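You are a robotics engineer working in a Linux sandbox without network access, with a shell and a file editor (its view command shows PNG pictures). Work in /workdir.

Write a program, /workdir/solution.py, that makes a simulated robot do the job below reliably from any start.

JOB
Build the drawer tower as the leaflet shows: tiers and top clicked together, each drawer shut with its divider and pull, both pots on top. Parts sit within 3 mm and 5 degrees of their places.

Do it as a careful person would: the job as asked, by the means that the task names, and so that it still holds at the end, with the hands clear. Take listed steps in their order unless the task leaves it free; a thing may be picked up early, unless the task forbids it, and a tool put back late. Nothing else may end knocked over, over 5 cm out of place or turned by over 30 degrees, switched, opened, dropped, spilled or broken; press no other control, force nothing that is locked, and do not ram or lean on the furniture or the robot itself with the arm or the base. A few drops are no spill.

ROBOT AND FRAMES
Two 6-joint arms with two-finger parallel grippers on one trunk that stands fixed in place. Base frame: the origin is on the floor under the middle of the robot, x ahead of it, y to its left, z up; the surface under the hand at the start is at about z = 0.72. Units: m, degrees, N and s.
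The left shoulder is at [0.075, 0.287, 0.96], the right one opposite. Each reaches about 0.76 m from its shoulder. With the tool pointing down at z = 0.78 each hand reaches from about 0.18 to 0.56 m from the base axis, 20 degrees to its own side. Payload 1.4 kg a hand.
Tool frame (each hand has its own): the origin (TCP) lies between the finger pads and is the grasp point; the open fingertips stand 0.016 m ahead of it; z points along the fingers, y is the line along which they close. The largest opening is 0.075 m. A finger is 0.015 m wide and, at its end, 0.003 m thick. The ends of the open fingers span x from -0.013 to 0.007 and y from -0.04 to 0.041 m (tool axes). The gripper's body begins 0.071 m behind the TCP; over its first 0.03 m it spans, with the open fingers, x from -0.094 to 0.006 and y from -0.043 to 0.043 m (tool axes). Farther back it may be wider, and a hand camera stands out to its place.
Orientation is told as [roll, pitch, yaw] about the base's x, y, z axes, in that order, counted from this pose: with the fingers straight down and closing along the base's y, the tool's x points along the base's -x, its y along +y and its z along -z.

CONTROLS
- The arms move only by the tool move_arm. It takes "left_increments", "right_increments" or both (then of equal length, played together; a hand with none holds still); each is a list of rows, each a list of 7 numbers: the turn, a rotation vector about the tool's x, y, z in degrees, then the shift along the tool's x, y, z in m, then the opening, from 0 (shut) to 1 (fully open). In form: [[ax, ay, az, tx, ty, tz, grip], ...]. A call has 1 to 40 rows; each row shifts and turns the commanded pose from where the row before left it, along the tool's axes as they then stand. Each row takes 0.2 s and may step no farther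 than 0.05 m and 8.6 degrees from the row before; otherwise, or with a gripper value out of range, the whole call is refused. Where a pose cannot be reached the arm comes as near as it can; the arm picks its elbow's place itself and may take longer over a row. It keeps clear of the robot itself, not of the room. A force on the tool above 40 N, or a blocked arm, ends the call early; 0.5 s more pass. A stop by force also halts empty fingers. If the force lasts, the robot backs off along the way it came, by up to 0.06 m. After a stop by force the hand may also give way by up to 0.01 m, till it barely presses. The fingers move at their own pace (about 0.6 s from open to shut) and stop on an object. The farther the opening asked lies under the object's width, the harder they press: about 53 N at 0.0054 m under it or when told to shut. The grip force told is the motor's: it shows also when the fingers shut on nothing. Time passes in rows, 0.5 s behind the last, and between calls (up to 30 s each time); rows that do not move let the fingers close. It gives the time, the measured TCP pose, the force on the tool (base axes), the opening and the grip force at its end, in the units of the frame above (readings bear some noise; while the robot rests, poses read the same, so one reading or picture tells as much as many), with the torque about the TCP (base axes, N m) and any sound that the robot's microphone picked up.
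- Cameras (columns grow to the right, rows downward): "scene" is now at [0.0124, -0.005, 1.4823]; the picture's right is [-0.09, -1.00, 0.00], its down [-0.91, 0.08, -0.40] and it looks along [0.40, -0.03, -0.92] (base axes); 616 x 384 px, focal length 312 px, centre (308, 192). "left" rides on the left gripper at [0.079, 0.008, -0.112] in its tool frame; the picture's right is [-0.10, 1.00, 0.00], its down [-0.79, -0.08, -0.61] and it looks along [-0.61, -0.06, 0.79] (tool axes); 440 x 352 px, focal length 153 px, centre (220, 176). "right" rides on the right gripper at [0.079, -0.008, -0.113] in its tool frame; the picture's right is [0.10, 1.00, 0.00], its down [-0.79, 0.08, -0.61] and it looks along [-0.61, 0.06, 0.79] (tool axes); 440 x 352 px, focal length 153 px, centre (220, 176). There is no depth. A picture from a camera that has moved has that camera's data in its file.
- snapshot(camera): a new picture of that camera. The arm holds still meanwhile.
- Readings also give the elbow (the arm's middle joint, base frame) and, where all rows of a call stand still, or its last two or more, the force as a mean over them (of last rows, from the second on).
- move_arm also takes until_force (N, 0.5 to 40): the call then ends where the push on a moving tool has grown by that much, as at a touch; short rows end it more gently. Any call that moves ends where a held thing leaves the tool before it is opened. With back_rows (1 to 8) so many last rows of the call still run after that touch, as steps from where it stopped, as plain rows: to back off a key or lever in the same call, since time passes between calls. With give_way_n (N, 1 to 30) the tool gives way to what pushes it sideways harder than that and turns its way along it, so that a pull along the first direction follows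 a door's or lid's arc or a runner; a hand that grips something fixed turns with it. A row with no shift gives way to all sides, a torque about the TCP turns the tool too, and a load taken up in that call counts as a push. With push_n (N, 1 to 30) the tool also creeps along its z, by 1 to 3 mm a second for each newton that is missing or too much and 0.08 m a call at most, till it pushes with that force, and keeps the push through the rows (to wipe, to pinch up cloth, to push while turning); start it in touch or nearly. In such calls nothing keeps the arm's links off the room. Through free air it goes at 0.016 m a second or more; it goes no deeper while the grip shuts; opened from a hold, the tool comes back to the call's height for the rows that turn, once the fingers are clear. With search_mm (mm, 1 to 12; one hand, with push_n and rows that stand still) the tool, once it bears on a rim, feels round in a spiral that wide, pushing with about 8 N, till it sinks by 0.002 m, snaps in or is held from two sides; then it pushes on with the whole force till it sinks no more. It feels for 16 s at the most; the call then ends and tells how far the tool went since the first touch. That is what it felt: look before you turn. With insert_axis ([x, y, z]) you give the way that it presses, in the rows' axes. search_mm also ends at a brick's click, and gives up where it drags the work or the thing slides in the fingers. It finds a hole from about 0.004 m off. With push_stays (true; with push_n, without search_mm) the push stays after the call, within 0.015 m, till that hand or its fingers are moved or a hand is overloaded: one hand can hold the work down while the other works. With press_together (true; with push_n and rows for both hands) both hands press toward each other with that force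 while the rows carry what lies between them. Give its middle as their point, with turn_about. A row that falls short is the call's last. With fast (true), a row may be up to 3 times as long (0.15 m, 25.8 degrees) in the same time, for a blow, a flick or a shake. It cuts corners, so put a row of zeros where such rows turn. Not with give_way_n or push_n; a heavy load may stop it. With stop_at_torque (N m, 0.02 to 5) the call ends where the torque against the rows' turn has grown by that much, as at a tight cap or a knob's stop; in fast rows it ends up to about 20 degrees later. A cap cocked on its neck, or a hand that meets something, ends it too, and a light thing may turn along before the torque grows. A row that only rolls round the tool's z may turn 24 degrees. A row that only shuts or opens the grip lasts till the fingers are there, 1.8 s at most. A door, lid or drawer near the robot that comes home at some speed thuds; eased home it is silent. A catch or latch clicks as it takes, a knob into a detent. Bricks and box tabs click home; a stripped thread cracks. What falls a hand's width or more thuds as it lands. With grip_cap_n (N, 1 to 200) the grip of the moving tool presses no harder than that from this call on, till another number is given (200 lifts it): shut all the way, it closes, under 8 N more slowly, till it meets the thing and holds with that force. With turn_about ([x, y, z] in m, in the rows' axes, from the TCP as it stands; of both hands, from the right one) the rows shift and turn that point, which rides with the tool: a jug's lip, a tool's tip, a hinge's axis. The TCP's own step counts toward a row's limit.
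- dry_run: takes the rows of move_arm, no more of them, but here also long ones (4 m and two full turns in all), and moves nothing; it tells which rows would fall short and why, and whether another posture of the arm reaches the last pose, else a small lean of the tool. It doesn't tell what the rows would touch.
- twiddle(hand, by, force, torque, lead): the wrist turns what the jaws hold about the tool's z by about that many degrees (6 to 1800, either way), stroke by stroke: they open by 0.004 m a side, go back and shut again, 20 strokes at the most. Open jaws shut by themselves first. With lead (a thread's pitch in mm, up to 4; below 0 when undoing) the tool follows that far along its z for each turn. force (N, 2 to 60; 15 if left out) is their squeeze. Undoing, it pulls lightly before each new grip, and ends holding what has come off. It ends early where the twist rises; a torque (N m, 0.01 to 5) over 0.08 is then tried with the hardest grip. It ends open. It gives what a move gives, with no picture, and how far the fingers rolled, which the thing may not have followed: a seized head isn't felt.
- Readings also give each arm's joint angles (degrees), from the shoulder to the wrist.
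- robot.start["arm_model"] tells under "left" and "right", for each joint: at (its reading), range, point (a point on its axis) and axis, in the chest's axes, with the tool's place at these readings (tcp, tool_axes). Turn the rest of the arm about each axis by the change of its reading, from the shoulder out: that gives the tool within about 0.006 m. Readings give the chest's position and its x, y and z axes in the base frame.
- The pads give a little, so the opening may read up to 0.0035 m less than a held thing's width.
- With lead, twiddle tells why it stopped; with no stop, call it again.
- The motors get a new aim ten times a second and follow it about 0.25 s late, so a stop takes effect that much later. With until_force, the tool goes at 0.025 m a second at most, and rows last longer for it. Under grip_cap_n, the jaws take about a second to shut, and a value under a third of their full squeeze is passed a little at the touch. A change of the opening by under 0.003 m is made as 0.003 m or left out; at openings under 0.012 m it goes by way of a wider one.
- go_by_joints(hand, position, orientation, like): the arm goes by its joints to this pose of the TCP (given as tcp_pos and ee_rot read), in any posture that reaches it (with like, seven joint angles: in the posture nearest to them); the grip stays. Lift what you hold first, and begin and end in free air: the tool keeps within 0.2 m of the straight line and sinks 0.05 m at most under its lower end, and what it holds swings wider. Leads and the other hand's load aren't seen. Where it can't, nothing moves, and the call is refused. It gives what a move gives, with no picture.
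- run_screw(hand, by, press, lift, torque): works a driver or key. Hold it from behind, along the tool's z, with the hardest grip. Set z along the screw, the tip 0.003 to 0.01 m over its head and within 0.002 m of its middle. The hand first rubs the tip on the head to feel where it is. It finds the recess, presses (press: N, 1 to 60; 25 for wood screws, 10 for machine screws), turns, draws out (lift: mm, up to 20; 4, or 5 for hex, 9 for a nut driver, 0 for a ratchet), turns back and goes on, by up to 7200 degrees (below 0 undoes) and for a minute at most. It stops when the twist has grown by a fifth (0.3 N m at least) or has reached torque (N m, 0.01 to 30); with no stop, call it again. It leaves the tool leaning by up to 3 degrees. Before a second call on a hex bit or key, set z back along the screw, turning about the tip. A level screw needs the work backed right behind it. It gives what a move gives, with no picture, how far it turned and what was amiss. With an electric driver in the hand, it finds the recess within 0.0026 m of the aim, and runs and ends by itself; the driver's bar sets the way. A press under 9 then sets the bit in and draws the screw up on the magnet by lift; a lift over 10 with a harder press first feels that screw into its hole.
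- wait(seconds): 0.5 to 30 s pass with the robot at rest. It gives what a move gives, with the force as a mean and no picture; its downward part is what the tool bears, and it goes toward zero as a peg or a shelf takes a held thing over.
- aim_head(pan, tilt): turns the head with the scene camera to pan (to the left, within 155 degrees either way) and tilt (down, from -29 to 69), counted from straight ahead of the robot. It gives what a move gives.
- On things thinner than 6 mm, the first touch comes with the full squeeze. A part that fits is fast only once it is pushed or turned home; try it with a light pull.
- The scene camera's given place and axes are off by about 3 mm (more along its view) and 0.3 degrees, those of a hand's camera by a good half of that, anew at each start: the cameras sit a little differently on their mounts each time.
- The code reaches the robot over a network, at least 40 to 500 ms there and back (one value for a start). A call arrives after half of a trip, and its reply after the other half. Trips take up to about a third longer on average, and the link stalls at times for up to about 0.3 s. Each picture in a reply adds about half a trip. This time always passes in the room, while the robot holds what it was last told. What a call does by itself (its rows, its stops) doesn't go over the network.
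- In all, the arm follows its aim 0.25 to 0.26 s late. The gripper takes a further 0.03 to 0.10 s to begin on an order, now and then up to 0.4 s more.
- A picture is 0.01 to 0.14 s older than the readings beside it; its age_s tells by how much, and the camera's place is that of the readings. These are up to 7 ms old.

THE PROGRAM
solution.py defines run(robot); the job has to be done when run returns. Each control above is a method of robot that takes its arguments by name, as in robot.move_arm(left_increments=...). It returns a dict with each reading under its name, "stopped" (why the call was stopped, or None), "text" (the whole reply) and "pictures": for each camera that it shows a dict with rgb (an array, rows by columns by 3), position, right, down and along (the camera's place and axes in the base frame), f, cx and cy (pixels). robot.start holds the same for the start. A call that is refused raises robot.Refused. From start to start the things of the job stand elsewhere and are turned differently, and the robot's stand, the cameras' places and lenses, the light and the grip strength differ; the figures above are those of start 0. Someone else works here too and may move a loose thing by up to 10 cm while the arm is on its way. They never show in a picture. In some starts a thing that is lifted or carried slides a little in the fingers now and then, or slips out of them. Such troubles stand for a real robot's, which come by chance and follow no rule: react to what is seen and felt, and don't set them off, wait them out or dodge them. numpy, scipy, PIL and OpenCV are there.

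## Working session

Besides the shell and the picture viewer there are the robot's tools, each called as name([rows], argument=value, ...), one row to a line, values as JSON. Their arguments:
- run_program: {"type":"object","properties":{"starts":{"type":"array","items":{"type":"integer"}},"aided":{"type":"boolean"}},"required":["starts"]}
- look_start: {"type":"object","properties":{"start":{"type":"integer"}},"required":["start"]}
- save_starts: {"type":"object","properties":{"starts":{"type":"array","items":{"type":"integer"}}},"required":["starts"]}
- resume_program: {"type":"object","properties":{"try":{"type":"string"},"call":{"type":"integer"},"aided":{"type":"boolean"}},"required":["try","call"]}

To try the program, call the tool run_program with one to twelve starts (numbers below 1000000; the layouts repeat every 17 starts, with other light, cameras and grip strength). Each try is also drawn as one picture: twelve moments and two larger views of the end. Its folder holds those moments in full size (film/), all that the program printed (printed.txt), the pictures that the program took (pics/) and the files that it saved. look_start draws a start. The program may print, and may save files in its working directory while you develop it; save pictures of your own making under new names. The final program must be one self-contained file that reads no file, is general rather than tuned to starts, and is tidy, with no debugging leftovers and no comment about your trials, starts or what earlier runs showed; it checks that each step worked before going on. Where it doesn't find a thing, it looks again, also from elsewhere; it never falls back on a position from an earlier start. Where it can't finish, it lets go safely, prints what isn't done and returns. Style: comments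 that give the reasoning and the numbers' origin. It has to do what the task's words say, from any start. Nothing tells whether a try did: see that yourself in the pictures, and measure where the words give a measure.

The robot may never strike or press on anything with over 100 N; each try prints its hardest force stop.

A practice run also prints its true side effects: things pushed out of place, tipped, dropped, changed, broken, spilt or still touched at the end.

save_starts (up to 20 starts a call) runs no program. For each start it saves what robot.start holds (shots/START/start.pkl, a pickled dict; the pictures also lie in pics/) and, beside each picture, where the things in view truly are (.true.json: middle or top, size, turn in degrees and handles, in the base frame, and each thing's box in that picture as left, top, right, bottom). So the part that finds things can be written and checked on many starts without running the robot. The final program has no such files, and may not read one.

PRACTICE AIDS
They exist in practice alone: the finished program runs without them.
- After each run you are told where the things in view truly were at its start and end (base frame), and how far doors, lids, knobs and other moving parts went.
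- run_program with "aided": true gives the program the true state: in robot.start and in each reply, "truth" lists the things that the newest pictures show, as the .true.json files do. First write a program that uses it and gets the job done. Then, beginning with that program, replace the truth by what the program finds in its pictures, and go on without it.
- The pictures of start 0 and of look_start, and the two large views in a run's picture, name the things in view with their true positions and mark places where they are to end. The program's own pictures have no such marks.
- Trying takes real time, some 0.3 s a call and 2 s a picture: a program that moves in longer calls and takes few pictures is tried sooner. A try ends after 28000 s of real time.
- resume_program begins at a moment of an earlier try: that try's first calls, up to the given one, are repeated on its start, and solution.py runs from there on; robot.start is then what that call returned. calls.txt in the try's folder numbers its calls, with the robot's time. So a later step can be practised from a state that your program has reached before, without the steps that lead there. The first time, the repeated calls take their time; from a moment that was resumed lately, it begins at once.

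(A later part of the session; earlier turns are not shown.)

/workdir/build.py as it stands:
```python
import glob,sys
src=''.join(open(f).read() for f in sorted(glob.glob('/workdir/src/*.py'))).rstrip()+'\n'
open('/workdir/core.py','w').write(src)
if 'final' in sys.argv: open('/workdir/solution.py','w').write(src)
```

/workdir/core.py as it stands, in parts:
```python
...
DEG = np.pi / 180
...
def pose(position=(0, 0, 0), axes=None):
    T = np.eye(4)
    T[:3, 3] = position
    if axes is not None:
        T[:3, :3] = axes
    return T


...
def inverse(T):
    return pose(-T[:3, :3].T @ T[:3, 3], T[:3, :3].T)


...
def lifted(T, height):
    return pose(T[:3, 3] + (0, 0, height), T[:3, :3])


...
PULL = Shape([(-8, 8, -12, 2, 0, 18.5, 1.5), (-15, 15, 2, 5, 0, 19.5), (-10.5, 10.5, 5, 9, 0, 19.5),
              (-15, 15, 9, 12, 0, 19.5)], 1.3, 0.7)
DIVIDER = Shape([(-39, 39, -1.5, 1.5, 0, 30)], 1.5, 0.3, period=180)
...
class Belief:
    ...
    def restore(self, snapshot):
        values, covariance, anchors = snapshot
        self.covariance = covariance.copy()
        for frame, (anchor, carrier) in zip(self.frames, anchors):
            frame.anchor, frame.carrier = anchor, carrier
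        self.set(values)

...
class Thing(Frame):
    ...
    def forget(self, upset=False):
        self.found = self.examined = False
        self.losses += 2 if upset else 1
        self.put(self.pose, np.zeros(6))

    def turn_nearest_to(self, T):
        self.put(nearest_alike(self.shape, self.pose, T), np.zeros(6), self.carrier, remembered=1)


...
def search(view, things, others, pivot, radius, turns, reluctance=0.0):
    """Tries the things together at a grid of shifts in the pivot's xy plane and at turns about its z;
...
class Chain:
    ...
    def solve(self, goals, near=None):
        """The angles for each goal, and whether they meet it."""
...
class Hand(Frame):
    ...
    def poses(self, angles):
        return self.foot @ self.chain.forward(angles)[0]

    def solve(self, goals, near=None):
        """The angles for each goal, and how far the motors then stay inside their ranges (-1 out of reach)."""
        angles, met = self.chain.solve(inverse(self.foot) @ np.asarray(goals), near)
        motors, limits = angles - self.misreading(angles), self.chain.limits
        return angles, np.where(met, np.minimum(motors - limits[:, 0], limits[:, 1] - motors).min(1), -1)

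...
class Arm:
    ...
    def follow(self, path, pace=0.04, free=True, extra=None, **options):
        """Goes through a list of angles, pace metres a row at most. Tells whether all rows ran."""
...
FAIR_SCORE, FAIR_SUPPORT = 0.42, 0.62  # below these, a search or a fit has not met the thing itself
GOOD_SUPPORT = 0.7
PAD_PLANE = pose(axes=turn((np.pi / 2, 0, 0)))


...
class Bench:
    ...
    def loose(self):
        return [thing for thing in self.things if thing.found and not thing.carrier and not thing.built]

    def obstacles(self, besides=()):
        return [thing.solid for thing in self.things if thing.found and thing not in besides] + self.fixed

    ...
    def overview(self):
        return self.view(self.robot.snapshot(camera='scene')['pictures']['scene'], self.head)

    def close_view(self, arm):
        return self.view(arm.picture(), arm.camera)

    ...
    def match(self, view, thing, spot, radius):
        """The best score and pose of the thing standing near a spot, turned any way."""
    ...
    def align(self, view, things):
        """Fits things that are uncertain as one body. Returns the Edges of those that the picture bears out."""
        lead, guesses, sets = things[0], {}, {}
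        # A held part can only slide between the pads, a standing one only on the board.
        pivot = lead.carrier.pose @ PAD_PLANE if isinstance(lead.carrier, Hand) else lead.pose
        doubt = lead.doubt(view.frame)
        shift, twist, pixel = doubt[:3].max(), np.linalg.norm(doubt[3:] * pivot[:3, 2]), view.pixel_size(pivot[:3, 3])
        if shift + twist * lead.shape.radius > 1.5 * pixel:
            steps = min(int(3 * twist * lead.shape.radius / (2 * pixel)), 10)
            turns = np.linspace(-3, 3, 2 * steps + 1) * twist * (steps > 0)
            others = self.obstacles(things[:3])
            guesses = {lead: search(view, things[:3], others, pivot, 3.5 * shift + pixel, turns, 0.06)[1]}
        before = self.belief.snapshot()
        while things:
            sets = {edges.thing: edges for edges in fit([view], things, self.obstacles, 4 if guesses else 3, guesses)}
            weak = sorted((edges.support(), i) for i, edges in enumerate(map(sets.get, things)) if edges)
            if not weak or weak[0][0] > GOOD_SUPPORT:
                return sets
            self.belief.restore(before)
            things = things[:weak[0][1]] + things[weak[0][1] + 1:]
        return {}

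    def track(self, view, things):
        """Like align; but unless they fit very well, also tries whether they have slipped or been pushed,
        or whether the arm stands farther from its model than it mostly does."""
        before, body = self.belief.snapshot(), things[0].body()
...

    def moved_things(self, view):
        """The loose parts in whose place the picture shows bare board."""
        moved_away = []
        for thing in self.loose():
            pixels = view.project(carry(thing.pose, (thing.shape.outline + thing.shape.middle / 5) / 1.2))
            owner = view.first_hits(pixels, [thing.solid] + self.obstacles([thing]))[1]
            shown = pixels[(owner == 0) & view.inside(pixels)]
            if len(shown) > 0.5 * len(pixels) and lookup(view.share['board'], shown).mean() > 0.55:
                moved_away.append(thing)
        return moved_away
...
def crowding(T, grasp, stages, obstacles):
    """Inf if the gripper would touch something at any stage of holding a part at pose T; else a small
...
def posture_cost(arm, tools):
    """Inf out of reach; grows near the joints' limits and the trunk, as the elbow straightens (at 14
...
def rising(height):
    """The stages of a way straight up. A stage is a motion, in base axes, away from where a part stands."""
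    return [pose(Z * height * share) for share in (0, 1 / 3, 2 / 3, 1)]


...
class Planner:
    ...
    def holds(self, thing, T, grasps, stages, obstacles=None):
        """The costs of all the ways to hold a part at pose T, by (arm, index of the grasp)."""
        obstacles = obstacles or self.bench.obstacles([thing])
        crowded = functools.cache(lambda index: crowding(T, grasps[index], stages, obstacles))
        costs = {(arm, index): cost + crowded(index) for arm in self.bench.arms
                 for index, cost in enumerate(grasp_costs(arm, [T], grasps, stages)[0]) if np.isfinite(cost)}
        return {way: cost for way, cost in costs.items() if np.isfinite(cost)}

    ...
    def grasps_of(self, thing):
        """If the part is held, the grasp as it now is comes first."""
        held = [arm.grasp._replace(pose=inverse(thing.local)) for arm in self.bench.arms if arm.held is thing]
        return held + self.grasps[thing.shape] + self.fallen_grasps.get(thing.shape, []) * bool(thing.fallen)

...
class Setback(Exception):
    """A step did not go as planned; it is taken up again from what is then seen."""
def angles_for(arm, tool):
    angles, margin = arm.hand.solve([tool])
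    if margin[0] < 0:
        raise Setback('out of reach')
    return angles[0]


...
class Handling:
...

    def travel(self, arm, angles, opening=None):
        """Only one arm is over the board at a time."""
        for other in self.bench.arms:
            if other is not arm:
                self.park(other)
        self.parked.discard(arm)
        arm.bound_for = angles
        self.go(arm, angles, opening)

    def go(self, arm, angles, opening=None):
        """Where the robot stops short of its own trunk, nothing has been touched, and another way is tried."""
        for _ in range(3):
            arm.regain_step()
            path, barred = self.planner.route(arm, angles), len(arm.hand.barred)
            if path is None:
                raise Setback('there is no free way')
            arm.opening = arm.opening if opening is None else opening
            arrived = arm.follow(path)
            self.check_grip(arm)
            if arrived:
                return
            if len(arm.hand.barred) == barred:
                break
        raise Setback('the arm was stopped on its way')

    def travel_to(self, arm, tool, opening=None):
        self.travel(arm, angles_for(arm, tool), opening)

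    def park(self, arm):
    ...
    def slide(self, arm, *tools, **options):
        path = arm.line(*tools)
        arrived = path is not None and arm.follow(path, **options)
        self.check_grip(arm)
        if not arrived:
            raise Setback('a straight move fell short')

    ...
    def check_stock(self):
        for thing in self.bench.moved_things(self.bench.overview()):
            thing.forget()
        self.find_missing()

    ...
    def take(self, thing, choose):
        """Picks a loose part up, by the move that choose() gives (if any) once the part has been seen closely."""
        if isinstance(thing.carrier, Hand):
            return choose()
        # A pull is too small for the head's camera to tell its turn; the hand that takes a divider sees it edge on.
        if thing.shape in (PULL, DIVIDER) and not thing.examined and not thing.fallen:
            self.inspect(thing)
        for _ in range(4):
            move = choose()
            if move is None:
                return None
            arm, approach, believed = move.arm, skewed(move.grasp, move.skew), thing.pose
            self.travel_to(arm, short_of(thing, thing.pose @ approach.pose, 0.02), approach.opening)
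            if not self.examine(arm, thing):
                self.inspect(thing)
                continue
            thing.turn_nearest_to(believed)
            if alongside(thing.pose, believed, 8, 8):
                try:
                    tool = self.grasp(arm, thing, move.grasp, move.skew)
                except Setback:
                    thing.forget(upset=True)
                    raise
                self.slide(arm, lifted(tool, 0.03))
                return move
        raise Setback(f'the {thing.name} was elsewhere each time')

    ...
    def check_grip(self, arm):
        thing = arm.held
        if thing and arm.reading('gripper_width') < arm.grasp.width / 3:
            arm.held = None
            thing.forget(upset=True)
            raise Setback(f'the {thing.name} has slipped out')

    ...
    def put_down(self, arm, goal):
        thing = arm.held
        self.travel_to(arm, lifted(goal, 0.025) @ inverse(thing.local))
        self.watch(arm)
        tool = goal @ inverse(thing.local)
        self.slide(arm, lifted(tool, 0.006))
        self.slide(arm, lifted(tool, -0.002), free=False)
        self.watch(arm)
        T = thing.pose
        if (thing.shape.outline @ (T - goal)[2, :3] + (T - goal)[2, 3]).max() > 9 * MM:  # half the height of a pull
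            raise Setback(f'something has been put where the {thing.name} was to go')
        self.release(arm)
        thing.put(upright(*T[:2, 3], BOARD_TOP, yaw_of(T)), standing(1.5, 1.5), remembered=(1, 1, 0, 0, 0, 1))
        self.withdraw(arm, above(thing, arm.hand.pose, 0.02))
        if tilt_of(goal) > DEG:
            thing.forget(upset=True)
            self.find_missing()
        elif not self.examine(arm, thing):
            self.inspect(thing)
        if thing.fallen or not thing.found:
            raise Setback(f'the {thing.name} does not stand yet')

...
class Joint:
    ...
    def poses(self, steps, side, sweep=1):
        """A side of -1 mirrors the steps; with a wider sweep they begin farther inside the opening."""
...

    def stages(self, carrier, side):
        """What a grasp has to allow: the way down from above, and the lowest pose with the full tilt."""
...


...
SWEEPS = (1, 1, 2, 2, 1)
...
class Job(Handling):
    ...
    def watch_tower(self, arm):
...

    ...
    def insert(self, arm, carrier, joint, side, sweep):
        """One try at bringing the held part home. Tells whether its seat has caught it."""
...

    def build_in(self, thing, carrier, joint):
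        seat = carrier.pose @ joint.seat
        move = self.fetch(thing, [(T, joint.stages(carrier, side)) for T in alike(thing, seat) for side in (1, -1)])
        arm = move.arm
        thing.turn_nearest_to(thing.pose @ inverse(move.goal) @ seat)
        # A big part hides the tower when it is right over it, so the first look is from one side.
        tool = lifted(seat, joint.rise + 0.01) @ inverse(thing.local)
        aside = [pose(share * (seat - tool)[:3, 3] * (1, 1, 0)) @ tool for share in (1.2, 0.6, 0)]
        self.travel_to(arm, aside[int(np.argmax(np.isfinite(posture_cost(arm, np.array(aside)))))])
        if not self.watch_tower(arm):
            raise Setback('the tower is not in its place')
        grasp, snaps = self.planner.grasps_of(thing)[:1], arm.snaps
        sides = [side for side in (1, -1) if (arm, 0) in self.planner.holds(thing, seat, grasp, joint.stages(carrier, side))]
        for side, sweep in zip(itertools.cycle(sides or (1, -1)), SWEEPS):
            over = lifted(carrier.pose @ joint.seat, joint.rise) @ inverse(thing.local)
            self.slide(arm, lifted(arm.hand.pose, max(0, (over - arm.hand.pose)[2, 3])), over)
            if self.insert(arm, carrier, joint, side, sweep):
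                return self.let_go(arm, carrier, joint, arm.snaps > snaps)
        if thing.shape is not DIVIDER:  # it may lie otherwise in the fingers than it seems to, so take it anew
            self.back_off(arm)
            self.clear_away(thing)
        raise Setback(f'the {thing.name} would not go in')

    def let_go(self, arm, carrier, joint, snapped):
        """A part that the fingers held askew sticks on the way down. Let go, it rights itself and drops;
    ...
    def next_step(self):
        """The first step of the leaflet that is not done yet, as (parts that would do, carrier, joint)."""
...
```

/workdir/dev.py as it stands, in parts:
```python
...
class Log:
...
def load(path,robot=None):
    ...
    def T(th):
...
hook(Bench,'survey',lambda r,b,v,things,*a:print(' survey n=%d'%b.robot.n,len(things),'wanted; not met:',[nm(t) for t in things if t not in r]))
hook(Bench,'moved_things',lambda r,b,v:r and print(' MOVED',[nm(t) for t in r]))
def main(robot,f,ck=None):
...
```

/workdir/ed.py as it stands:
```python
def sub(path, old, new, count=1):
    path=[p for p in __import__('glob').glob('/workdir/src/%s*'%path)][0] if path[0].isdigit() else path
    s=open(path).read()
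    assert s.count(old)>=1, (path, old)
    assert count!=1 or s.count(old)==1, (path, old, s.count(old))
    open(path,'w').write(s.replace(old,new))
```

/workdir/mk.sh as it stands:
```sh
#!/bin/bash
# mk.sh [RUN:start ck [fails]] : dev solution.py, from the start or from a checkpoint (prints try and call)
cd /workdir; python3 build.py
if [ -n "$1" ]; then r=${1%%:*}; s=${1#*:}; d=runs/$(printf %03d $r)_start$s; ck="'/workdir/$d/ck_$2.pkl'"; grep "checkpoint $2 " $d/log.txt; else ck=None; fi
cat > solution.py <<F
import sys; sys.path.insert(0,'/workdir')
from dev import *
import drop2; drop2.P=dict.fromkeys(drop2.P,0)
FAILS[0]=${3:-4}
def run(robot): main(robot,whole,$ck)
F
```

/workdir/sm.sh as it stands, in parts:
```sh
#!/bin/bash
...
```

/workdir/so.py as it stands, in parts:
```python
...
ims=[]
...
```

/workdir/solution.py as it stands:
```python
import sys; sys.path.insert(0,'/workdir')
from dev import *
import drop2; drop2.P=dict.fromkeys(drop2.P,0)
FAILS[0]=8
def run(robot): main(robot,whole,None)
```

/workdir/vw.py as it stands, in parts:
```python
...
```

```bash
cd /workdir && rm -rf src_052 && cp -r src src_052 && python3 - <<'E'
from ed import sub
sub('50', '''            if not weak or weak[0][0] > GOOD_SUPPORT:
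                return sets
            self.belief.restore(before)
''','''            if not weak or weak[0][0] > GOOD_SUPPORT:
                break
            self.belief.restore(before)
''')
sub('50', '''            things = things[:weak[0][1]] + things[weak[0][1] + 1:]
        return {}
''','''            things = things[:weak[0][1]] + things[weak[0][1] + 1:]
        if things and (not guesses or sum(edges.border.sum() for edges in sets.values()) >= SLIVER):
            return sets
        self.belief.restore(before)
        return {}
''')
sub('50','''GOOD_SUPPORT = 0.7
''','''GOOD_SUPPORT = 0.7
SLIVER = 30  # border points; fewer make a single short edge, which a search would find somewhere in any picture
''')
sub('50','''    def moved_things(self, view):
        """The loose parts in whose place the picture shows bare board."""
        moved_away = []
        for thing in self.loose():
''','''    def moved_things(self, view, things):
        """Those of the things in whose place the picture shows bare board."""
        moved_away = []
        for thing in things:
''')
sub('70','''        for thing in self.bench.moved_things(self.bench.overview()):
''','''        for thing in self.bench.moved_things(self.bench.overview(), self.bench.loose()):
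''')
sub('70','''    def travel(self, arm, angles, opening=None):
''','''    def travel(self, arm, angles, opening=None, wary=False):
''')
sub('70','''        self.go(arm, angles, opening)

    def go(self, arm, angles, opening=None):
        """Where the robot stops short of its own trunk, nothing has been touched, and another way is tried."""
''','''        self.go(arm, angles, opening, wary)

    def go(self, arm, angles, opening=None, wary=False):
        """If wary, it looks out before it comes down. Where the robot stops short of its own trunk,
        nothing has been touched, and another way is tried."""
''')
sub('70','''            arrived = arm.follow(path)
            self.check_grip(arm)
''','''            if wary and len(path) > 1:
                arrived = arm.follow(path[:-1]) and self.look_out(arm) and arm.follow(path[-1:])
            else:
                arrived = arm.follow(path)
            self.check_grip(arm)
''')
sub('70','''    def travel_to(self, arm, tool, opening=None):
        self.travel(arm, angles_for(arm, tool), opening)
''','''    def look_out(self, arm):
        """Makes sure that no part tall enough to be hit has left its place."""
        tall = [thing for thing in self.bench.loose() if thing.shape not in (PULL, DIVIDER)]
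        for thing in self.bench.moved_things(self.bench.close_view(arm), tall):
            thing.forget()
            raise Setback(f'the {thing.name} has been moved')
        return True

    def travel_to(self, arm, tool, opening=None, wary=False):
        self.travel(arm, angles_for(arm, tool), opening, wary)
''')
sub('70','''0.02), approach.opening)
''','''0.02), approach.opening, wary=True)
''')
sub('70','''lifted(goal, 0.025) @ inverse(thing.local))
''','''lifted(goal, 0.025) @ inverse(thing.local), wary=True)
''')
sub('80','''    def build_in(self, thing, carrier, joint):
''','''    def look_from_aside(self, arm, carrier, joint):
        """A big part hides the tower when it is right over it, so each try begins with a look from one side."""
        seat = carrier.pose @ joint.seat
        tool = lifted(seat, joint.rise + 0.01) @ inverse(arm.held.local)
        aside = [pose(share * (seat - tool)[:3, 3] * (1, 1, 0)) @ tool for share in (1.2, 0.6, 0)]
        self.travel_to(arm, aside[int(np.argmax(np.isfinite(posture_cost(arm, np.array(aside)))))])
        if not self.watch_tower(arm):
            raise Setback('the tower is not in its place')

    def build_in(self, thing, carrier, joint):
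''')
sub('80','''        arm = move.arm
        thing.turn_nearest_to(thing.pose @ inverse(move.goal) @ seat)
        # A big part hides the tower when it is right over it, so the first look is from one side.
        tool = lifted(seat, joint.rise + 0.01) @ inverse(thing.local)
        aside = [pose(share * (seat - tool)[:3, 3] * (1, 1, 0)) @ tool for share in (1.2, 0.6, 0)]
        self.travel_to(arm, aside[int(np.argmax(np.isfinite(posture_cost(arm, np.array(aside)))))])
        if not self.watch_tower(arm):
            raise Setback('the tower is not in its place')
        grasp, snaps = self.planner.grasps_of(thing)[:1], arm.snaps
        sides = [side for side in (1, -1) if (arm, 0) in self.planner.holds(thing, seat, grasp, joint.stages(carrier, side))]
        for side, sweep in zip(itertools.cycle(sides or (1, -1)), SWEEPS):
            over = lifted(carrier.pose @ joint.seat, joint.rise) @ inverse(thing.local)
            self.slide(arm, lifted(arm.hand.pose, max(0, (over - arm.hand.pose)[2, 3])), over)
            if self.insert(arm, carrier, joint, side, sweep):
                return self.let_go(arm, carrier, joint, arm.snaps > snaps)
''','''        arm, snaps = move.arm, move.arm.snaps
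        thing.turn_nearest_to(thing.pose @ inverse(move.goal) @ seat)
        for attempt, sweep in enumerate(SWEEPS):
            self.look_from_aside(arm, carrier, joint)
            seat, grasp = carrier.pose @ joint.seat, self.planner.grasps_of(thing)[:1]
            sides = [side for side in (1, -1)
                     if (arm, 0) in self.planner.holds(thing, seat, grasp, joint.stages(carrier, side))] or [1, -1]
            over = lifted(seat, joint.rise) @ inverse(thing.local)
            self.slide(arm, over)
            if self.insert(arm, carrier, joint, sides[attempt % len(sides)], sweep):
                return self.let_go(arm, carrier, joint, arm.snaps > snaps)
            self.slide(arm, lifted(arm.hand.pose, max(0, (over - arm.hand.pose)[2, 3])))
''')
E
sed -i "s/hook(Bench,'moved_things',lambda r,b,v:r and print(' MOVED',\[nm(t) for t in r\]))/hook(Bench,'moved_things',lambda r,b,v,th:r and print(' MOVED n=%d'%b.robot.n,'head' if v.frame is b.head else 'hand',[(nm(t),min([np.linalg.norm(carry(t.pose,t.shape.middle)-x['centre']).round(3) for x in b.robot.truth or [] if KIND.get(x['name']) is t.shape],default=None)) for t in r]))/" dev.py; grep -n moved_things dev.py | cut -c1-80; python3 build.py; python3 -c "import core"; ./mk.sh "" "" 8
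```

```text
73:hook(Bench,'moved_things',lambda r,b,v,th:r and print(' MOVED n=%d'%b.robot.n
```

run_program(starts=[321,327,324,332,333,334], aided=true)

```text
start 321: the program ran to its end; ended at 865 s after 511 calls; force stops 0; side effects: none; picture: runs/053_start321/film.png
truly, at the start (base frame, m): drawer tier middle [0.582, -0.079, 0.751], turned -90.0 degrees; drawer pull middle [0.462, -0.305, 0.736], turned -103.0 degrees; small drawer middle [0.386, 0.065, 0.743], turned 98.0 degrees; drawer divider middle [0.637, -0.378, 0.741], turned -90.0 degrees; drawer pull middle [0.359, -0.337, 0.736], turned 10.0 degrees; small drawer middle [0.421, -0.133, 0.743], turned 83.0 degrees; drawer divider middle [0.585, -0.379, 0.741], turned -90.0 degrees; drawer divider middle [0.533, -0.379, 0.741], turned -90.0 degrees; drawer pull middle [0.355, -0.383, 0.736], turned -113.0 degrees; small drawer middle [0.395, 0.205, 0.743], turned 8.0 degrees; pen cup middle [0.449, -0.233, 0.756], turned -5.0 degrees; clip pot middle [0.417, -0.024, 0.743], turned -78.0 degrees; drawer tier middle [0.582, 0.297, 0.751], turned -66.0 degrees; drawer tier middle [0.573, 0.047, 0.751], turned -98.0 degrees; top tray middle [0.577, -0.254, 0.736], turned 173.0 degrees; work board middle [0.512, -0.079, 0.727], turned -90.0 degrees
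truly, at the end (base frame, m): drawer tier middle [0.422, -0.073, 0.751], turned -47.0 degrees; drawer pull middle [0.374, -0.119, 0.757], turned -47.0 degrees; small drawer middle [0.422, -0.075, 0.75], turned -47.0 degrees; drawer divider middle [0.431, -0.067, 0.84], turned -47.0 degrees; drawer pull middle [0.375, -0.12, 0.802], turned -47.0 degrees; small drawer middle [0.421, -0.075, 0.839], turned -47.0 degrees; drawer pull middle [0.374, -0.12, 0.846], turned -47.0 degrees; small drawer middle [0.422, -0.075, 0.795], turned -47.0 degrees; pen cup middle [0.429, -0.04, 0.898], turned -7.0 degrees; clip pot middle [0.416, -0.107, 0.885], turned -137.0 degrees; drawer tier middle [0.422, -0.073, 0.795], turned -47.0 degrees; drawer tier middle [0.422, -0.073, 0.839], turned -47.0 degrees; top tray middle [0.422, -0.073, 0.869], turned -47.0 degrees

start 327: the program ran to its end; ended at 673 s after 413 calls; force stops 0; side effects: none; picture: runs/053_start327/film.png
truly, at the start (base frame, m): drawer tier middle [0.514, 0.084, 0.751], turned 82.0 degrees; drawer pull middle [0.333, -0.235, 0.736], turned -79.0 degrees; small drawer middle [0.304, 0.229, 0.743], turned -102.0 degrees; drawer divider middle [0.527, -0.222, 0.741], turned -91.0 degrees; drawer pull middle [0.256, -0.254, 0.736], turned -51.0 degrees; small drawer middle [0.303, 0.029, 0.743], turned -87.0 degrees; drawer divider middle [0.475, -0.221, 0.741], turned -91.0 degrees; drawer divider middle [0.423, -0.219, 0.741], turned -91.0 degrees; drawer pull middle [0.239, -0.055, 0.736], turned -156.0 degrees; small drawer middle [0.346, 0.452, 0.743], turned -41.0 degrees; pen cup middle [0.372, -0.131, 0.756], turned -66.0 degrees; clip pot middle [0.299, 0.131,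 0.743], turned 88.0 degrees; drawer tier middle [0.542, 0.411, 0.751], turned -177.0 degrees; drawer tier middle [0.498, 0.234, 0.751], turned -87.0 degrees; top tray middle [0.5, -0.044, 0.736], turned -95.0 degrees; work board middle [0.409, 0.081, 0.727], turned -91.0 degrees
truly, at the end (base frame, m): drawer tier middle [0.347, -0.009, 0.751], turned -47.0 degrees; drawer pull middle [0.298, -0.054, 0.802], turned -47.0 degrees; small drawer middle [0.346, -0.01, 0.75], turned -47.0 degrees; drawer pull middle [0.298, -0.054, 0.846], turned -47.0 degrees; small drawer middle [0.346, -0.009, 0.795], turned -47.0 degrees; drawer pull middle [0.299, -0.054, 0.757], turned -47.0 degrees; small drawer middle [0.346, -0.01, 0.839], turned -47.0 degrees; pen cup middle [0.354, 0.025, 0.898], turned 113.0 degrees; clip pot middle [0.341, -0.043, 0.885], turned 133.0 degrees; drawer tier middle [0.347, -0.009, 0.795], turned -47.0 degrees; drawer tier middle [0.347, -0.009, 0.839], turned -47.0 degrees; top tray middle [0.347, -0.009, 0.869], turned -47.0 degrees

start 324: the program ran to its end; ended at 826 s after 474 calls; force stops 0; side effects: none; picture: runs/053_start324/film.png
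truly, at the start (base frame, m): drawer tier middle [0.428, -0.024, 0.751], turned -89.0 degrees; drawer pull middle [0.296, -0.273, 0.736], turned 97.0 degrees; small drawer middle [0.311, 0.165, 0.743], turned 35.0 degrees; drawer divider middle [0.491, -0.323, 0.741], turned -89.0 degrees; drawer pull middle [0.199, -0.228, 0.736], turned -104.0 degrees; small drawer middle [0.255, -0.084, 0.743], turned -85.0 degrees; drawer divider middle [0.439, -0.324, 0.741], turned -89.0 degrees; drawer divider middle [0.387, -0.325, 0.741], turned -89.0 degrees; drawer pull middle [0.308, -0.373, 0.736], turned 168.0 degrees; small drawer middle [0.226, 0.316, 0.743], turned 169.0 degrees; pen cup middle [0.286, -0.184, 0.756], turned -69.0 degrees; clip pot middle [0.31, 0.048, 0.743], turned 12.0 degrees; drawer tier middle [0.466, 0.338, 0.751], turned 29.0 degrees; drawer tier middle [0.492, 0.112, 0.751], turned 84.0 degrees; top tray middle [0.486, -0.184, 0.736], turned 37.0 degrees; work board middle [0.358, -0.026, 0.727], turned -89.0 degrees
truly, at the end (base frame, m): drawer tier middle [0.354, -0.044, 0.751], turned -45.0 degrees; drawer pull middle [0.307, -0.092, 0.757], turned -45.0 degrees; small drawer middle [0.353, -0.045, 0.75], turned -45.0 degrees; drawer divider middle [0.362, -0.037, 0.84], turned 135.0 degrees; drawer pull middle [0.308, -0.092, 0.802], turned -45.0 degrees; small drawer middle [0.353, -0.045, 0.839], turned -45.0 degrees; drawer pull middle [0.308, -0.092, 0.846], turned -45.0 degrees; small drawer middle [0.353, -0.045, 0.795], turned -45.0 degrees; pen cup middle [0.36, -0.01, 0.898], turned -68.0 degrees; clip pot middle [0.349, -0.078, 0.885], turned 45.0 degrees; drawer tier middle [0.354, -0.044, 0.795], turned -45.0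 degrees; drawer tier middle [0.354, -0.044, 0.839], turned -44.0 degrees; top tray middle [0.354, -0.044, 0.869], turned -45.0 degrees

start 332: the program ran to its end; ended at 711 s after 425 calls; force stops 0; side effects: none; picture: runs/053_start332/film.png
truly, at the start (base frame, m): drawer tier middle [0.596, 0.001, 0.751], turned -107.0 degrees; drawer pull middle [0.32, -0.155, 0.736], turned -6.0 degrees; small drawer middle [0.375, 0.2, 0.743], turned -94.0 degrees; drawer divider middle [0.585, -0.28, 0.741], turned -90.0 degrees; drawer pull middle [0.298, -0.25, 0.736], turned 124.0 degrees; small drawer middle [0.403, -0.066, 0.743], turned -89.0 degrees; drawer divider middle [0.533, -0.28, 0.741], turned -90.0 degrees; drawer divider middle [0.481, -0.28, 0.741], turned -90.0 degrees; drawer pull middle [0.345, -0.283, 0.736], turned 105.0 degrees; small drawer middle [0.405, 0.395, 0.743], turned -138.0 degrees; pen cup middle [0.434, -0.178, 0.756], turned -3.0 degrees; clip pot middle [0.456, 0.073, 0.743], turned -111.0 degrees; drawer tier middle [0.569, 0.362, 0.751], turned -88.0 degrees; drawer tier middle [0.52, 0.186, 0.751], turned 82.0 degrees; top tray middle [0.545, -0.14, 0.736], turned -94.0 degrees
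truly, at the end (base frame, m): drawer tier middle [0.366, -0.02, 0.751], turned -46.0 degrees; drawer pull middle [0.318, -0.066, 0.757], turned -46.0 degrees; small drawer middle [0.366, -0.021, 0.75], turned -46.0 degrees; drawer pull middle [0.319, -0.067, 0.802], turned -46.0 degrees; small drawer middle [0.365, -0.021, 0.795], turned -46.0 degrees; drawer pull middle [0.319, -0.067, 0.846], turned -46.0 degrees; small drawer middle [0.366, -0.021, 0.839], turned -46.0 degrees; pen cup middle [0.372, 0.015, 0.898], turned -3.0 degrees; clip pot middle [0.36, -0.053, 0.885], turned -135.0 degrees; drawer tier middle [0.366, -0.02, 0.795], turned -46.0 degrees; drawer tier middle [0.366, -0.02, 0.839], turned -46.0 degrees; top tray middle [0.366, -0.02, 0.869], turned -45.0 degrees

start 333: the program ran to its end; ended at 657 s after 415 calls; force stops 0; side effects: none; picture: runs/053_start333/film.png
truly, at the start (base frame, m): drawer tier middle [0.482, 0.001, 0.751], turned -90.0 degrees; drawer pull middle [0.34, -0.219, 0.736], turned -117.0 degrees; small drawer middle [0.307, 0.148, 0.743], turned 4.0 degrees; drawer divider middle [0.537, -0.299, 0.741], turned -90.0 degrees; drawer pull middle [0.372, -0.168, 0.736], turned 23.0 degrees; small drawer middle [0.337, -0.056, 0.743], turned -89.0 degrees; drawer divider middle [0.485, -0.299, 0.741], turned -90.0 degrees; drawer divider middle [0.433, -0.299, 0.741], turned -90.0 degrees; drawer pull middle [0.274, -0.347, 0.736], turned -132.0 degrees; small drawer middle [0.318, 0.376, 0.743], turned 78.0 degrees; pen cup middle [0.276, -0.199, 0.756], turned -115.0 degrees; clip pot middle [0.322, 0.028, 0.743], turned -86.0 degrees; drawer tier middle [0.561, 0.362, 0.751],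 turned 161.0 degrees; drawer tier middle [0.498, 0.156, 0.751], turned -86.0 degrees; top tray middle [0.507, -0.18, 0.736], turned -94.0 degrees; work board middle [0.412, 0.001, 0.727], turned -90.0 degrees
truly, at the end (base frame, m): drawer tier middle [0.348, -0.013, 0.751], turned -45.0 degrees; drawer pull middle [0.302, -0.061, 0.802], turned -45.0 degrees; small drawer middle [0.348, -0.015, 0.75], turned -45.0 degrees; drawer pull middle [0.301, -0.061, 0.757], turned -45.0 degrees; small drawer middle [0.348, -0.015, 0.795], turned -45.0 degrees; drawer pull middle [0.302, -0.061, 0.846], turned -45.0 degrees; small drawer middle [0.348, -0.015, 0.839], turned -45.0 degrees; pen cup middle [0.353, 0.021, 0.898], turned -160.0 degrees; clip pot middle [0.343, -0.047, 0.885], turned -44.0 degrees; drawer tier middle [0.348, -0.013, 0.795], turned -45.0 degrees; drawer tier middle [0.348, -0.013, 0.839], turned -45.0 degrees; top tray middle [0.348, -0.013, 0.869], turned -45.0 degrees

start 334: the program ran to its end; ended at 857 s after 452 calls; force stops 0; side effects: none; picture: runs/053_start334/film.png
truly, at the start (base frame, m): drawer tier middle [0.518, 0.03, 0.751], turned -91.0 degrees; drawer pull middle [0.329, -0.319, 0.736], turned -27.0 degrees; small drawer middle [0.367, 0.232, 0.743], turned -172.0 degrees; drawer divider middle [0.57, -0.27, 0.741], turned -91.0 degrees; drawer pull middle [0.424, -0.258, 0.736], turned -111.0 degrees; small drawer middle [0.343, -0.023, 0.743], turned -87.0 degrees; drawer divider middle [0.518, -0.27, 0.741], turned -91.0 degrees; drawer divider middle [0.466, -0.269, 0.741], turned -91.0 degrees; drawer pull middle [0.29, -0.206, 0.736], turned -8.0 degrees; small drawer middle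 [0.377, 0.382, 0.743], turned -24.0 degrees; pen cup middle [0.326, -0.15, 0.756], turned -145.0 degrees; clip pot middle [0.361, 0.13, 0.743], turned 80.0 degrees; drawer tier middle [0.632, 0.357, 0.751], turned -40.0 degrees; drawer tier middle [0.544, 0.176, 0.751], turned -37.0 degrees; top tray middle [0.515, -0.124, 0.736], turned 146.0 degrees; work board middle [0.448, 0.031, 0.727], turned -91.0 degrees
truly, at the end (base frame, m): drawer tier middle [0.353, -0.009, 0.751], turned -46.0 degrees; drawer pull middle [0.305, -0.055, 0.846], turned -45.0 degrees; small drawer middle [0.352, -0.01, 0.75], turned -46.0 degrees; drawer pull middle [0.306, -0.057, 0.802], turned -46.0 degrees; small drawer middle [0.352, -0.011, 0.795], turned -46.0 degrees; drawer pull middle [0.305, -0.055, 0.757], turned -46.0 degrees; small drawer middle [0.351, -0.01, 0.839], turned -45.0 degrees; pen cup middle [0.359, 0.025, 0.898], turned 35.0 degrees; clip pot middle [0.347, -0.043, 0.885], turned 134.0 degrees; drawer tier middle [0.353, -0.009, 0.795], turned -46.0 degrees; drawer tier middle [0.353, -0.009, 0.839], turned -45.0 degrees; top tray middle [0.353, -0.009, 0.869], turned -45.0 degrees
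```

```bash
cd /workdir && ./sm.sh 53 150 2 14
```

```text
## runs/053_start321 1
SETBACK n=186 a straight move fell short [build_in, insert, slide]
SETBACK n=195 a straight move fell short [build_in, insert, slide]
 ...
 grasp divider right skew [14. 0.] [ 8. 0. 33.] x [-1. 0. 0.] w 2.3 n=384
## runs/053_start324 1
 insert pink 1 FAILED [ 4.7 0.2 6.6 -0.1 -0.8 0.1] true [4.9 0.7 7. 0. ] tilt 1
 insert pink -1 FAILED [ 4. -0.2 6.7 -0. -0.7 -0.2] true [ 4.2 -0. 7. 0. ] tilt 1
 grasp pull right skew [ 0. -14.] [ 0. 15. 21.] x [ 0. -0.9 0.5] w 29.9 n=231
 insert teal 1 FAILED [ 3.6 -1.6 7. -0.4 -0.9 0.1] true [ 2.8 -1.5 7. 0. ] tilt 1
 grasp clip_pot right skew [ 0. 14.] [ 0. 8. 33.] x [ 0. -0.9 0.5] w 39.4 n=426
 insert clip_pot 1 FAILED [-1. 0.5 3.3 0.3 -0.3 0.3] true [-0.7 -0.6 1.5 -1. ] tilt 3
## runs/053_start327 1
## runs/053_start332 1
 insert teal 1 FAILED [ 4. 0.7 7.1 -0.1 -1. 0.1] true [2.8 1.5 7. 0. ] tilt 1
 insert clip_pot 1 FAILED [ 1. 0.3 4.2 -0.5 -0.7 0.2] true [0.5 0.4 4.5 0. ] tilt 1
## runs/053_start333 1
## runs/053_start334 1
 insert pull 1 FAILED [ 0.1 -2.1 18.4 -0.5 2.1 0.2] true [ 1.2 -3. 20.2 0. ] tilt 1
 insert pull 1 FAILED [-0.2 -2.7 19.1 -0.5 0.7 -0.4] true [ 1.2 -3. 19.2 0. ] tilt 1
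SETBACK n=445 a drawer would not shut [shut]
```

```bash
cd /workdir && sed -n '/n=17[0-9]/,/built/p' runs/053_start321/log.txt | cut -c1-260 | head -60; echo; grep -A30 -m1 ' shut ' runs/053_start334/log.txt | cut -c1-330
```

```text
STEP drawer [0.397 0.206] n=170
  look 174 0.1s pink_tier:95/0.95/0.97 purple_tier:51/0.78/0.86 teal_tier:80/0.96/0.98
 grasp drawer left  [-23. -58.  41.] x [-1.   0.  -0.3] w 1.9 n=177
  look 180 0.2s teal_tier:121/0.97/0.97 top_tray:39/1.00/0.89 drawer:163/0.99/0.96 drawer:120/0.98/0.98 pink_tier:150/1.00/0.94 purple_tier:66/0.98/0.98
  look 183 0.1s teal_tier:77/0.92/0.95 top_tray:33/0.85/0.88 drawer:134/0.95/0.90 drawer:120/1.00/0.99 pink_tier:81/0.98/0.93 purple_tier:67/0.93/0.93
SETBACK n=186 a straight move fell short ['advance', 'build_in', 'insert', 'slide']
== checkpoint b186 call 186 t=340 real 388
Setback: a straight move fell short
STEP drawer [0.264 0.479] n=189
  look 191 0.1s teal_tier:127/0.96/0.94 top_tray:41/1.00/1.00 drawer:163/0.93/0.89 drawer:120/1.00/0.98 pink_tier:153/0.99/0.94 purple_tier:66/0.97/0.97
  look 194 0.1s teal_tier:78/0.83/0.90 top_tray:27/0.78/0.86 drawer:140/0.94/0.91 drawer:121/1.00/0.99 pink_tier:83/1.00/0.94 purple_tier:67/1.00/1.00
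SETBACK n=195 a straight move fell short ['advance', 'build_in', 'insert', 'slide']
== checkpoint b195 call 195 t=358 real 409
Setback: a straight move fell short
STEP drawer [0.264 0.479] n=198
  look 200 0.1s teal_tier:126/0.90/0.93 top_tray:42/1.00/0.94 drawer:163/0.98/0.95 drawer:121/1.00/0.98 pink_tier:154/1.00/0.94 purple_tier:66/1.00/1.00
  look 203 0.1s teal_tier:77/0.87/0.92 top_tray:33/0.88/0.91 drawer:137/0.95/0.88 drawer:121/1.00/0.98 pink_tier:81/1.00/0.93 purple_tier:67/0.91/0.91
SETBACK n=206 a straight move fell short ['advance', 'build_in', 'insert', 'slide']
== checkpoint b206 call 206 t=378 real 429
Setback: a straight move fell short
STEP drawer [0.265 0.48 ] n=209
  look 211 0.1s teal_tier:125/0.95/0.94 top_tray:41/1.00/0.95 drawer:162/0.94/0.91 drawer:121/1.00/0.98 pink_tier:153/1.00/0.94 purple_tier:66/0.94/0.94
  look 214 0.1s teal_tier:79/0.86/0.90 top_tray:35/0.89/0.86 drawer:119/0.93/0.92 drawer:121/1.00/0.99 pink_tier:79/0.99/0.90 purple_tier:67/0.97/0.97
SETBACK n=217 a straight move fell short ['advance', 'build_in', 'insert', 'slide']
== checkpoint b217 call 217 t=399 real 449
Setback: a straight move fell short
STEP drawer [0.263 0.478] n=220
 put_down drawer [0.388 0.172]
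  look 224 0.1s pink_tier:146/0.86/0.93 teal_tier:45/0.96/0.94 drawer:121/1.00/0.99
  look 227 0.1s pink_tier:117/0.75/0.87 purple_tier:68/0.75/0.84 teal_tier:22/0.95/0.97 drawer:121/1.00/0.98
  look 230 0.1s pink_tier:139/0.87/0.93 purple_tier:71/0.70/0.81 teal_tier:68/0.97/0.91 drawer:147/1.00/0.98
  look 235 0.1s pink_tier:113/0.74/0.87 purple_tier:67/0.81/0.88 teal_tier:65/0.98/0.99 drawer:145/0.90/0.94
 grasp drawer right  [-26. -58.  32.] x [-1.   0.  -0.3] w 2.1 n=238
  look 241 0.1s teal_tier:127/0.92/0.94 top_tray:70/0.96/0.90 drawer:163/0.88/0.85 drawer:110/0.87/0.91 pink_tier:153/0.99/0.95 purple_tier:67/0.94/0.94
  look 244 0.1s teal_tier:112/0.87/0.90 drawer:161/0.88/0.82 drawer:110/1.00/0.98 pink_tier:60/1.00/0.86 purple_tier:53/0.94/0.96
  look 247 0.2s teal_tier:67/0.85/0.93 drawer:130/0.94/0.90 drawer:51/1.00/0.98 pink_tier:163/0.98/0.97 purple_tier:66/0.97/0.98
 insert drawer 1 OK [ 0.1 -0.1  1.  -0.9 -0.2  0. ] true [0.  0.1 1.8 0. ] tilt 1
  look 250 0.1s teal_tier:127/0.89/0.94 top_tray:39/0.87/0.88 drawer:155/0.91/0.87 pink_tier:149/0.99/0.99 purple_tier:54/0.94/0.96 drawer:62/1.00/0.90
 built drawer [ 0.  0.  0.  0. -0.  0.] true [-0.7 -0.6  0.8  0. ] tilt 0

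 shut 0.836
  look 424 1.0s top_tray:122/0.78/0.73 teal_tier:98/0.77/0.79 pink_tier:111/0.77/0.66 purple_tier:92/0.75/0.77 drawer:33/1.00/1.00 drawer:17/1.00/1.00 pull:74/0.82/0.70 pull:84/0.85/0.67 LOST:drawer LOST:pull
 shut ok [('-2.1', 'true [ 0.  -1.3 -0.2  0. ] tilt 0'), ('1.1', 'true [ 0.7 -0.6  0.8  0. ] tilt 0'), ('0.0', 'true [-0.7 -0.6  0.8  0. ] tilt 0')]
 shut 0.791
  look 426 1.4s top_tray:126/0.94/0.84 teal_tier:63/0.84/0.81 pink_tier:36/0.89/0.74 drawer:28/0.93/0.84 drawer:54/0.94/0.95 pull:78/0.87/0.79 pull:81/0.79/0.72 pull:71/0.70/0.74 LOST:purple_tier LOST:drawer
 shut ok [('-2.3', 'true [ 0.  -1.3 -0.2  0. ] tilt 0'), ('1.0', 'true [ 0.7 -0.6  0.8  0. ] tilt 0'), ('-1.1', 'true [-0.7 -0.6  0.8  0. ] tilt 0')]
 shut 0.746
  look 428 1.4s pink_tier:57/0.79/0.71 purple_tier:34/0.85/0.81 drawer:26/0.96/0.93 drawer:43/0.95/0.95 pull:78/0.74/0.73 pull:66/0.88/0.69 LOST:top_tray LOST:teal_tier LOST:drawer LOST:pull JUMP drawer [-0.   3.1  0.  -0.  -0.  -0. ]
  look 434 1.5s top_tray:66/0.98/0.87 pink_tier:57/0.88/0.78 purple_tier:56/0.95/0.62 drawer:38/0.71/0.68 drawer:47/0.91/0.84 drawer:45/0.98/0.94 pull:75/0.87/0.69 LOST:teal_tier LOST:pull LOST:pull
  look 438 1.3s top_tray:64/0.98/0.88 pink_tier:57/0.81/0.75 purple_tier:56/0.80/0.58 drawer:38/0.71/0.68 drawer:46/0.96/0.94 drawer:46/0.98/0.93 pull:75/0.88/0.64 pull:67/0.78/0.70 LOST:teal_tier LOST:pull
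  look 445 1.5s top_tray:66/1.00/0.87 pink_tier:57/0.82/0.73 purple_tier:56/0.84/0.63 drawer:37/0.95/0.90 drawer:46/0.93/0.91 pull:75/0.75/0.62 pull:67/0.79/0.70 LOST:teal_tier LOST:drawer LOST:pull
SETBACK n=445 a drawer would not shut ['advance', 'shut']
== checkpoint b445 call 445 t=835 real 904
Setback: a drawer would not shut
 shut 0.746
  look 450 1.5s top_tray:53/0.85/0.86 teal_tier:46/0.74/0.81 drawer:26/0.92/0.92 drawer:29/1.00/1.00 drawer:25/1.00/0.93 pull:61/0.89/0.76 LOST:pink_tier LOST:purple_tier LOST:pull LOST:pull
 shut ok [('1.2', 'true [ 0.   0.1 -0.2  0. ] tilt 0'), ('1.3', 'true [ 0.7 -0.6  0.8  0. ] tilt 0'), ('0.8', 'true [-0.7 -0.6  0.8  0. ] tilt 0')]
DONE
```

```bash
cd /workdir && python3 so.py 53 334:424,434 2 0.75; cat > /tmp/q.py <<'E'
import sys; sys.path.insert(0,'/workdir')
from dev import *
j=load('/workdir/runs/053_start321/ck_b186.pkl'); b=j.bench
arm=b.arms[0]; t=arm.held; things,c,joint=j.next_step(); seat=c.pose@joint.seat
g=j.planner.grasps_of(t)[:1]
for side in (1,-1):
    print(side,j.planner.holds(t,seat,g,joint.stages(c,side)))
    tools=np.array([c.pose@T@inverse(t.local) for T in joint.poses(joint.entry+joint.rest,side)])
    a,m=arm.hand.solve(tools); print((m/DEG).round(1),(a[:,2]/DEG).round(), posture_cost(arm,tools).round(1))
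    tools=np.array([s@seat@g[0].pose for s in joint.stages(c,side)]);a,m=arm.hand.solve(tools); print((m/DEG).round(1),(a[:,2]/DEG).round(), posture_cost(arm,tools).round(1), crowding(seat,g[0],joint.stages(c,side),b.obstacles([t])))
E
python3 /tmp/q.py
```

```text
1 {(<core.Arm object at 0x7f610cb45be0>, 0): np.float64(1.8801341019067976), (<core.Arm object at 0x7f610c804050>, 0): np.float64(0.09183673469387754)}
[  7.   12.6 -57.3  28.2  35.5  38.2  40.5  40.9] [22. 31. 17. 50. 59. 61. 63. 64.] [inf 1.8 inf 0.1 0.  0.  0.  0. ]
[40.8 37.3 33.6 29.6 12.6] [64. 61. 58. 55. 31.] [0.  0.  0.  0.  1.8] 0.0
-1 {(<core.Arm object at 0x7f610cb45be0>, 0): np.float64(0.09230985328076484), (<core.Arm object at 0x7f610c804050>, 0): np.float64(0.09183673469387754)}
[45.3 47.9 49.  39.9 36.7 38.7 40.5 40.9] [72. 74. 77. 66. 62. 62. 63. 64.] [0. 0. 0. 0. 0. 0. 0. 0.]
[40.8 37.3 33.6 29.6 47.9] [64. 61. 58. 55. 74.] [0. 0. 0. 0. 0.] 0.0
```

View /workdir/v/a.png

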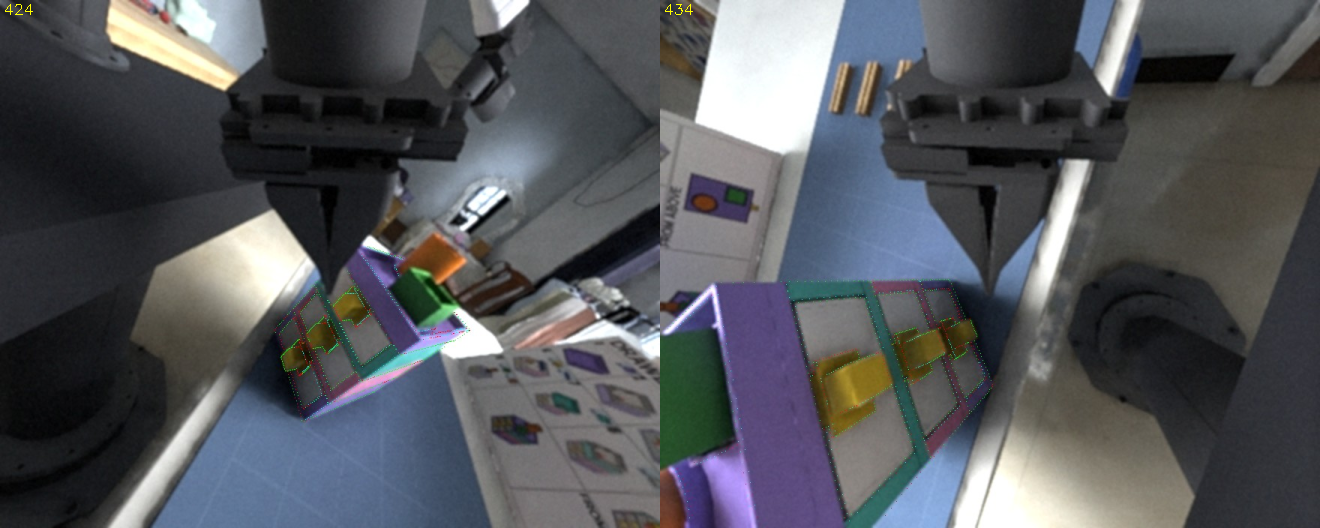

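```bash
cd /workdir && python3 - <<'E'
from ed import sub
sub('80','''        """What a grasp has to allow: the way down from above, and the lowest pose with the full tilt."""
        return [*rising(self.rise), carrier.pose @ self.poses(self.entry, side)[1] @ inverse(carrier.pose @ self.seat)]
''','''        """What a grasp has to allow: the way down from above, and the steps with the full tilt."""
        from_seat = inverse(carrier.pose @ self.seat)
        return rising(self.rise) + [carrier.pose @ T @ from_seat for T in self.poses(self.entry[:3], side)]
''')
sub('80','''            sides = [side for side in (1, -1)
                     if (arm, 0) in self.planner.holds(thing, seat, grasp, joint.stages(carrier, side))] or [1, -1]
''','''            sides = [side for side in (1, -1)
                     if (arm, 0) in self.planner.holds(thing, seat, grasp, joint.stages(carrier, side))] or [1, -1]
''')
E
python3 build.py; python3 /tmp/q.py | head -8; python3 - <<'E'
import re,glob,collections,numpy as np
S=collections.defaultdict(lambda:collections.Counter()); rows=[]
for f in sorted(glob.glob('/workdir/runs/0[345]?_start*/log.txt')):
    if int(f.split('/')[-2][:3])<36: continue
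    k=0; g=None
    for l in open(f):
        if l.startswith(' grasp'): k=0; g=l
        m=re.match(r' insert (\w+) (-?\d) (OK|FAILED) \[(.*?)\] (.*)',l)
        if m:
            n=re.sub(r'\w+_tier|top_tray','tier',m[1]); S[n][(k,m[3])]+=1
            if n=='tier' and g: rows.append((m[1],k,m[3],np.array(m[4].split(),float),re.search(r'(left|right).*?\[\s*(-?\d+)\.\s+(-?\d+)\.\s+(-?\d+)\.\] x (\[.*?\])',g).groups()))
            k+=1
for n,c in S.items(): print(n,[(k,c[k,'OK'],c[k,'FAILED']) for k in range(5)])
G=collections.defaultdict(lambda:[0,0])
for r in rows: G[(r[0]=='top_tray',r[4][0],round(int(r[4][1])/45),round(int(r[4][2])/55))][r[2]=='FAILED']+=1
for k in sorted(G): print(k,G[k])
for r in rows:
    if r[2]=='FAILED': print(r[0][:4],r[1],r[3],*r[4])
E
```

```text
1 {(<core.Arm object at 0x7f5ce435b750>, 0): np.float64(0.09183673469387754)}
[  7.   12.6 -57.3  28.2  35.5  38.2  40.5  40.9] [22. 31. 17. 50. 59. 61. 63. 64.] [inf 1.8 inf 0.1 0.  0.  0.  0. ]
[ 40.8  37.3  33.6  29.6   7.   12.6 -57.3] [64. 61. 58. 55. 22. 31. 17.] [0.  0.  0.  0.  inf 1.8 inf] 0.0
-1 {(<core.Arm object at 0x7f5ce43b1550>, 0): np.float64(0.09230985328076484), (<core.Arm object at 0x7f5ce435b750>, 0): np.float64(0.09183673469387754)}
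[45.3 47.9 49.  39.9 36.7 38.7 40.5 40.9] [72. 74. 77. 66. 62. 62. 63. 64.] [0. 0. 0. 0. 0. 0. 0. 0.]
[40.8 37.3 33.6 29.6 45.3 47.9 49. ] [64. 61. 58. 55. 72. 74. 77.] [0. 0. 0. 0. 0. 0. 0.] 0.0
drawer [(0, 187, 7), (1, 6, 1), (2, 0, 1), (3, 0, 1), (4, 0, 1)]
pull [(0, 163, 22), (1, 15, 7), (2, 2, 5), (3, 1, 4), (4, 1, 3)]
divider [(0, 170, 9), (1, 5, 4), (2, 2, 2), (3, 0, 2), (4, 0, 2)]
tier [(0, 166, 11), (1, 6, 5), (2, 4, 1), (3, 0, 1), (4, 0, 1)]
clip_pot [(0, 42, 10), (1, 9, 1), (2, 0, 1), (3, 0, 1), (4, 0, 1)]
pen_cup [(0, 50, 0), (1, 0, 0), (2, 0, 0), (3, 0, 0), (4, 0, 0)]
(False, 'left', -1, 0) [95, 12]
(False, 'left', 1, 0) [26, 5]
(True, 'left', -1, 0) [2, 0]
(True, 'right', -1, -1) [6, 1]
(True, 'right', -1, 0) [14, 0]
(True, 'right', 0, -1) [10, 1]
(True, 'right', 0, 1) [2, 0]
(True, 'right', 1, 0) [15, 0]
(True, 'right', 1, 1) [6, 0]
teal 0 [ 3.7  0.3  6.8  0.1 -0.8 -0.2] left -48 -12 35 [ 0. -1.  0.]
top_ 0 [ 0.2  3.3  5.5  0.8 -0.2 -0. ] right -16 -60 27 [1. 0. 0.]
top_ 0 [ 1.3  2.4  4.8  0.6 -0.3 -0.3] right -24 -60 27 [1. 0. 0.]
pink 0 [ 2.7  0.3  7.3  0.1 -0.6  0.1] left -48 -12 35 [0. 1. 0.]
pink 1 [ 2.  -0.2  6.2 -0.5 -0.5  0.1] left -48 -12 35 [0. 1. 0.]
teal 0 [ 3.1 -0.   6.9 -0.2 -0.7  0.2] left -48 -12 35 [ 0. -1.  0.]
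pink 0 [ 1.9  1.1  6.9  0.3 -0.5  0.2] left -48 -12 35 [0. 1. 0.]
pink 1 [ 2.2 -0.4  6.9  0.1 -0.7  0.3] left -48 -12 35 [0. 1. 0.]
pink 0 [ 5.   1.   7.3  0.2 -0.8  0.1] left -48 -12 35 [ 0. -1.  0.]
pink 1 [ 3.6 -0.6  7.6  0.1 -1.  -0.1] left -48 -12 35 [ 0. -1.  0.]
pink 0 [ 3.4  1.5  6.6  0.2 -0.4 -0.4] left 48 -12 35 [0. 1. 0.]
pink 1 [ 1.   1.   6.7  0.4 -0.2  0. ] left 48 -12 35 [0. 1. 0.]
pink 2 [ 0.2 17.3  6.8  0.9 -0.6  2.7] left 48 -12 35 [0. 1. 0.]
pink 3 [ 2.  -5.4  4.7 -0.3 -0.7 -1.5] left 48 -12 35 [0. 1. 0.]
pink 4 [-1.2  2.4  6.5  0.4 -0.2  0.9] left 48 -12 35 [0. 1. 0.]
pink 0 [ 4.7  0.2  6.6 -0.1 -0.8  0.1] left -48 -12 35 [0. 1. 0.]
pink 1 [ 4.  -0.2  6.7 -0.  -0.7 -0.2] left -48 -12 35 [0. 1. 0.]
teal 0 [ 3.6 -1.6  7.  -0.4 -0.9  0.1] left -48 9 36 [ 0.   1.  -0.3]
teal 0 [ 4.   0.7  7.1 -0.1 -1.   0.1] left -48 22 35 [0. 1. 0.]
```

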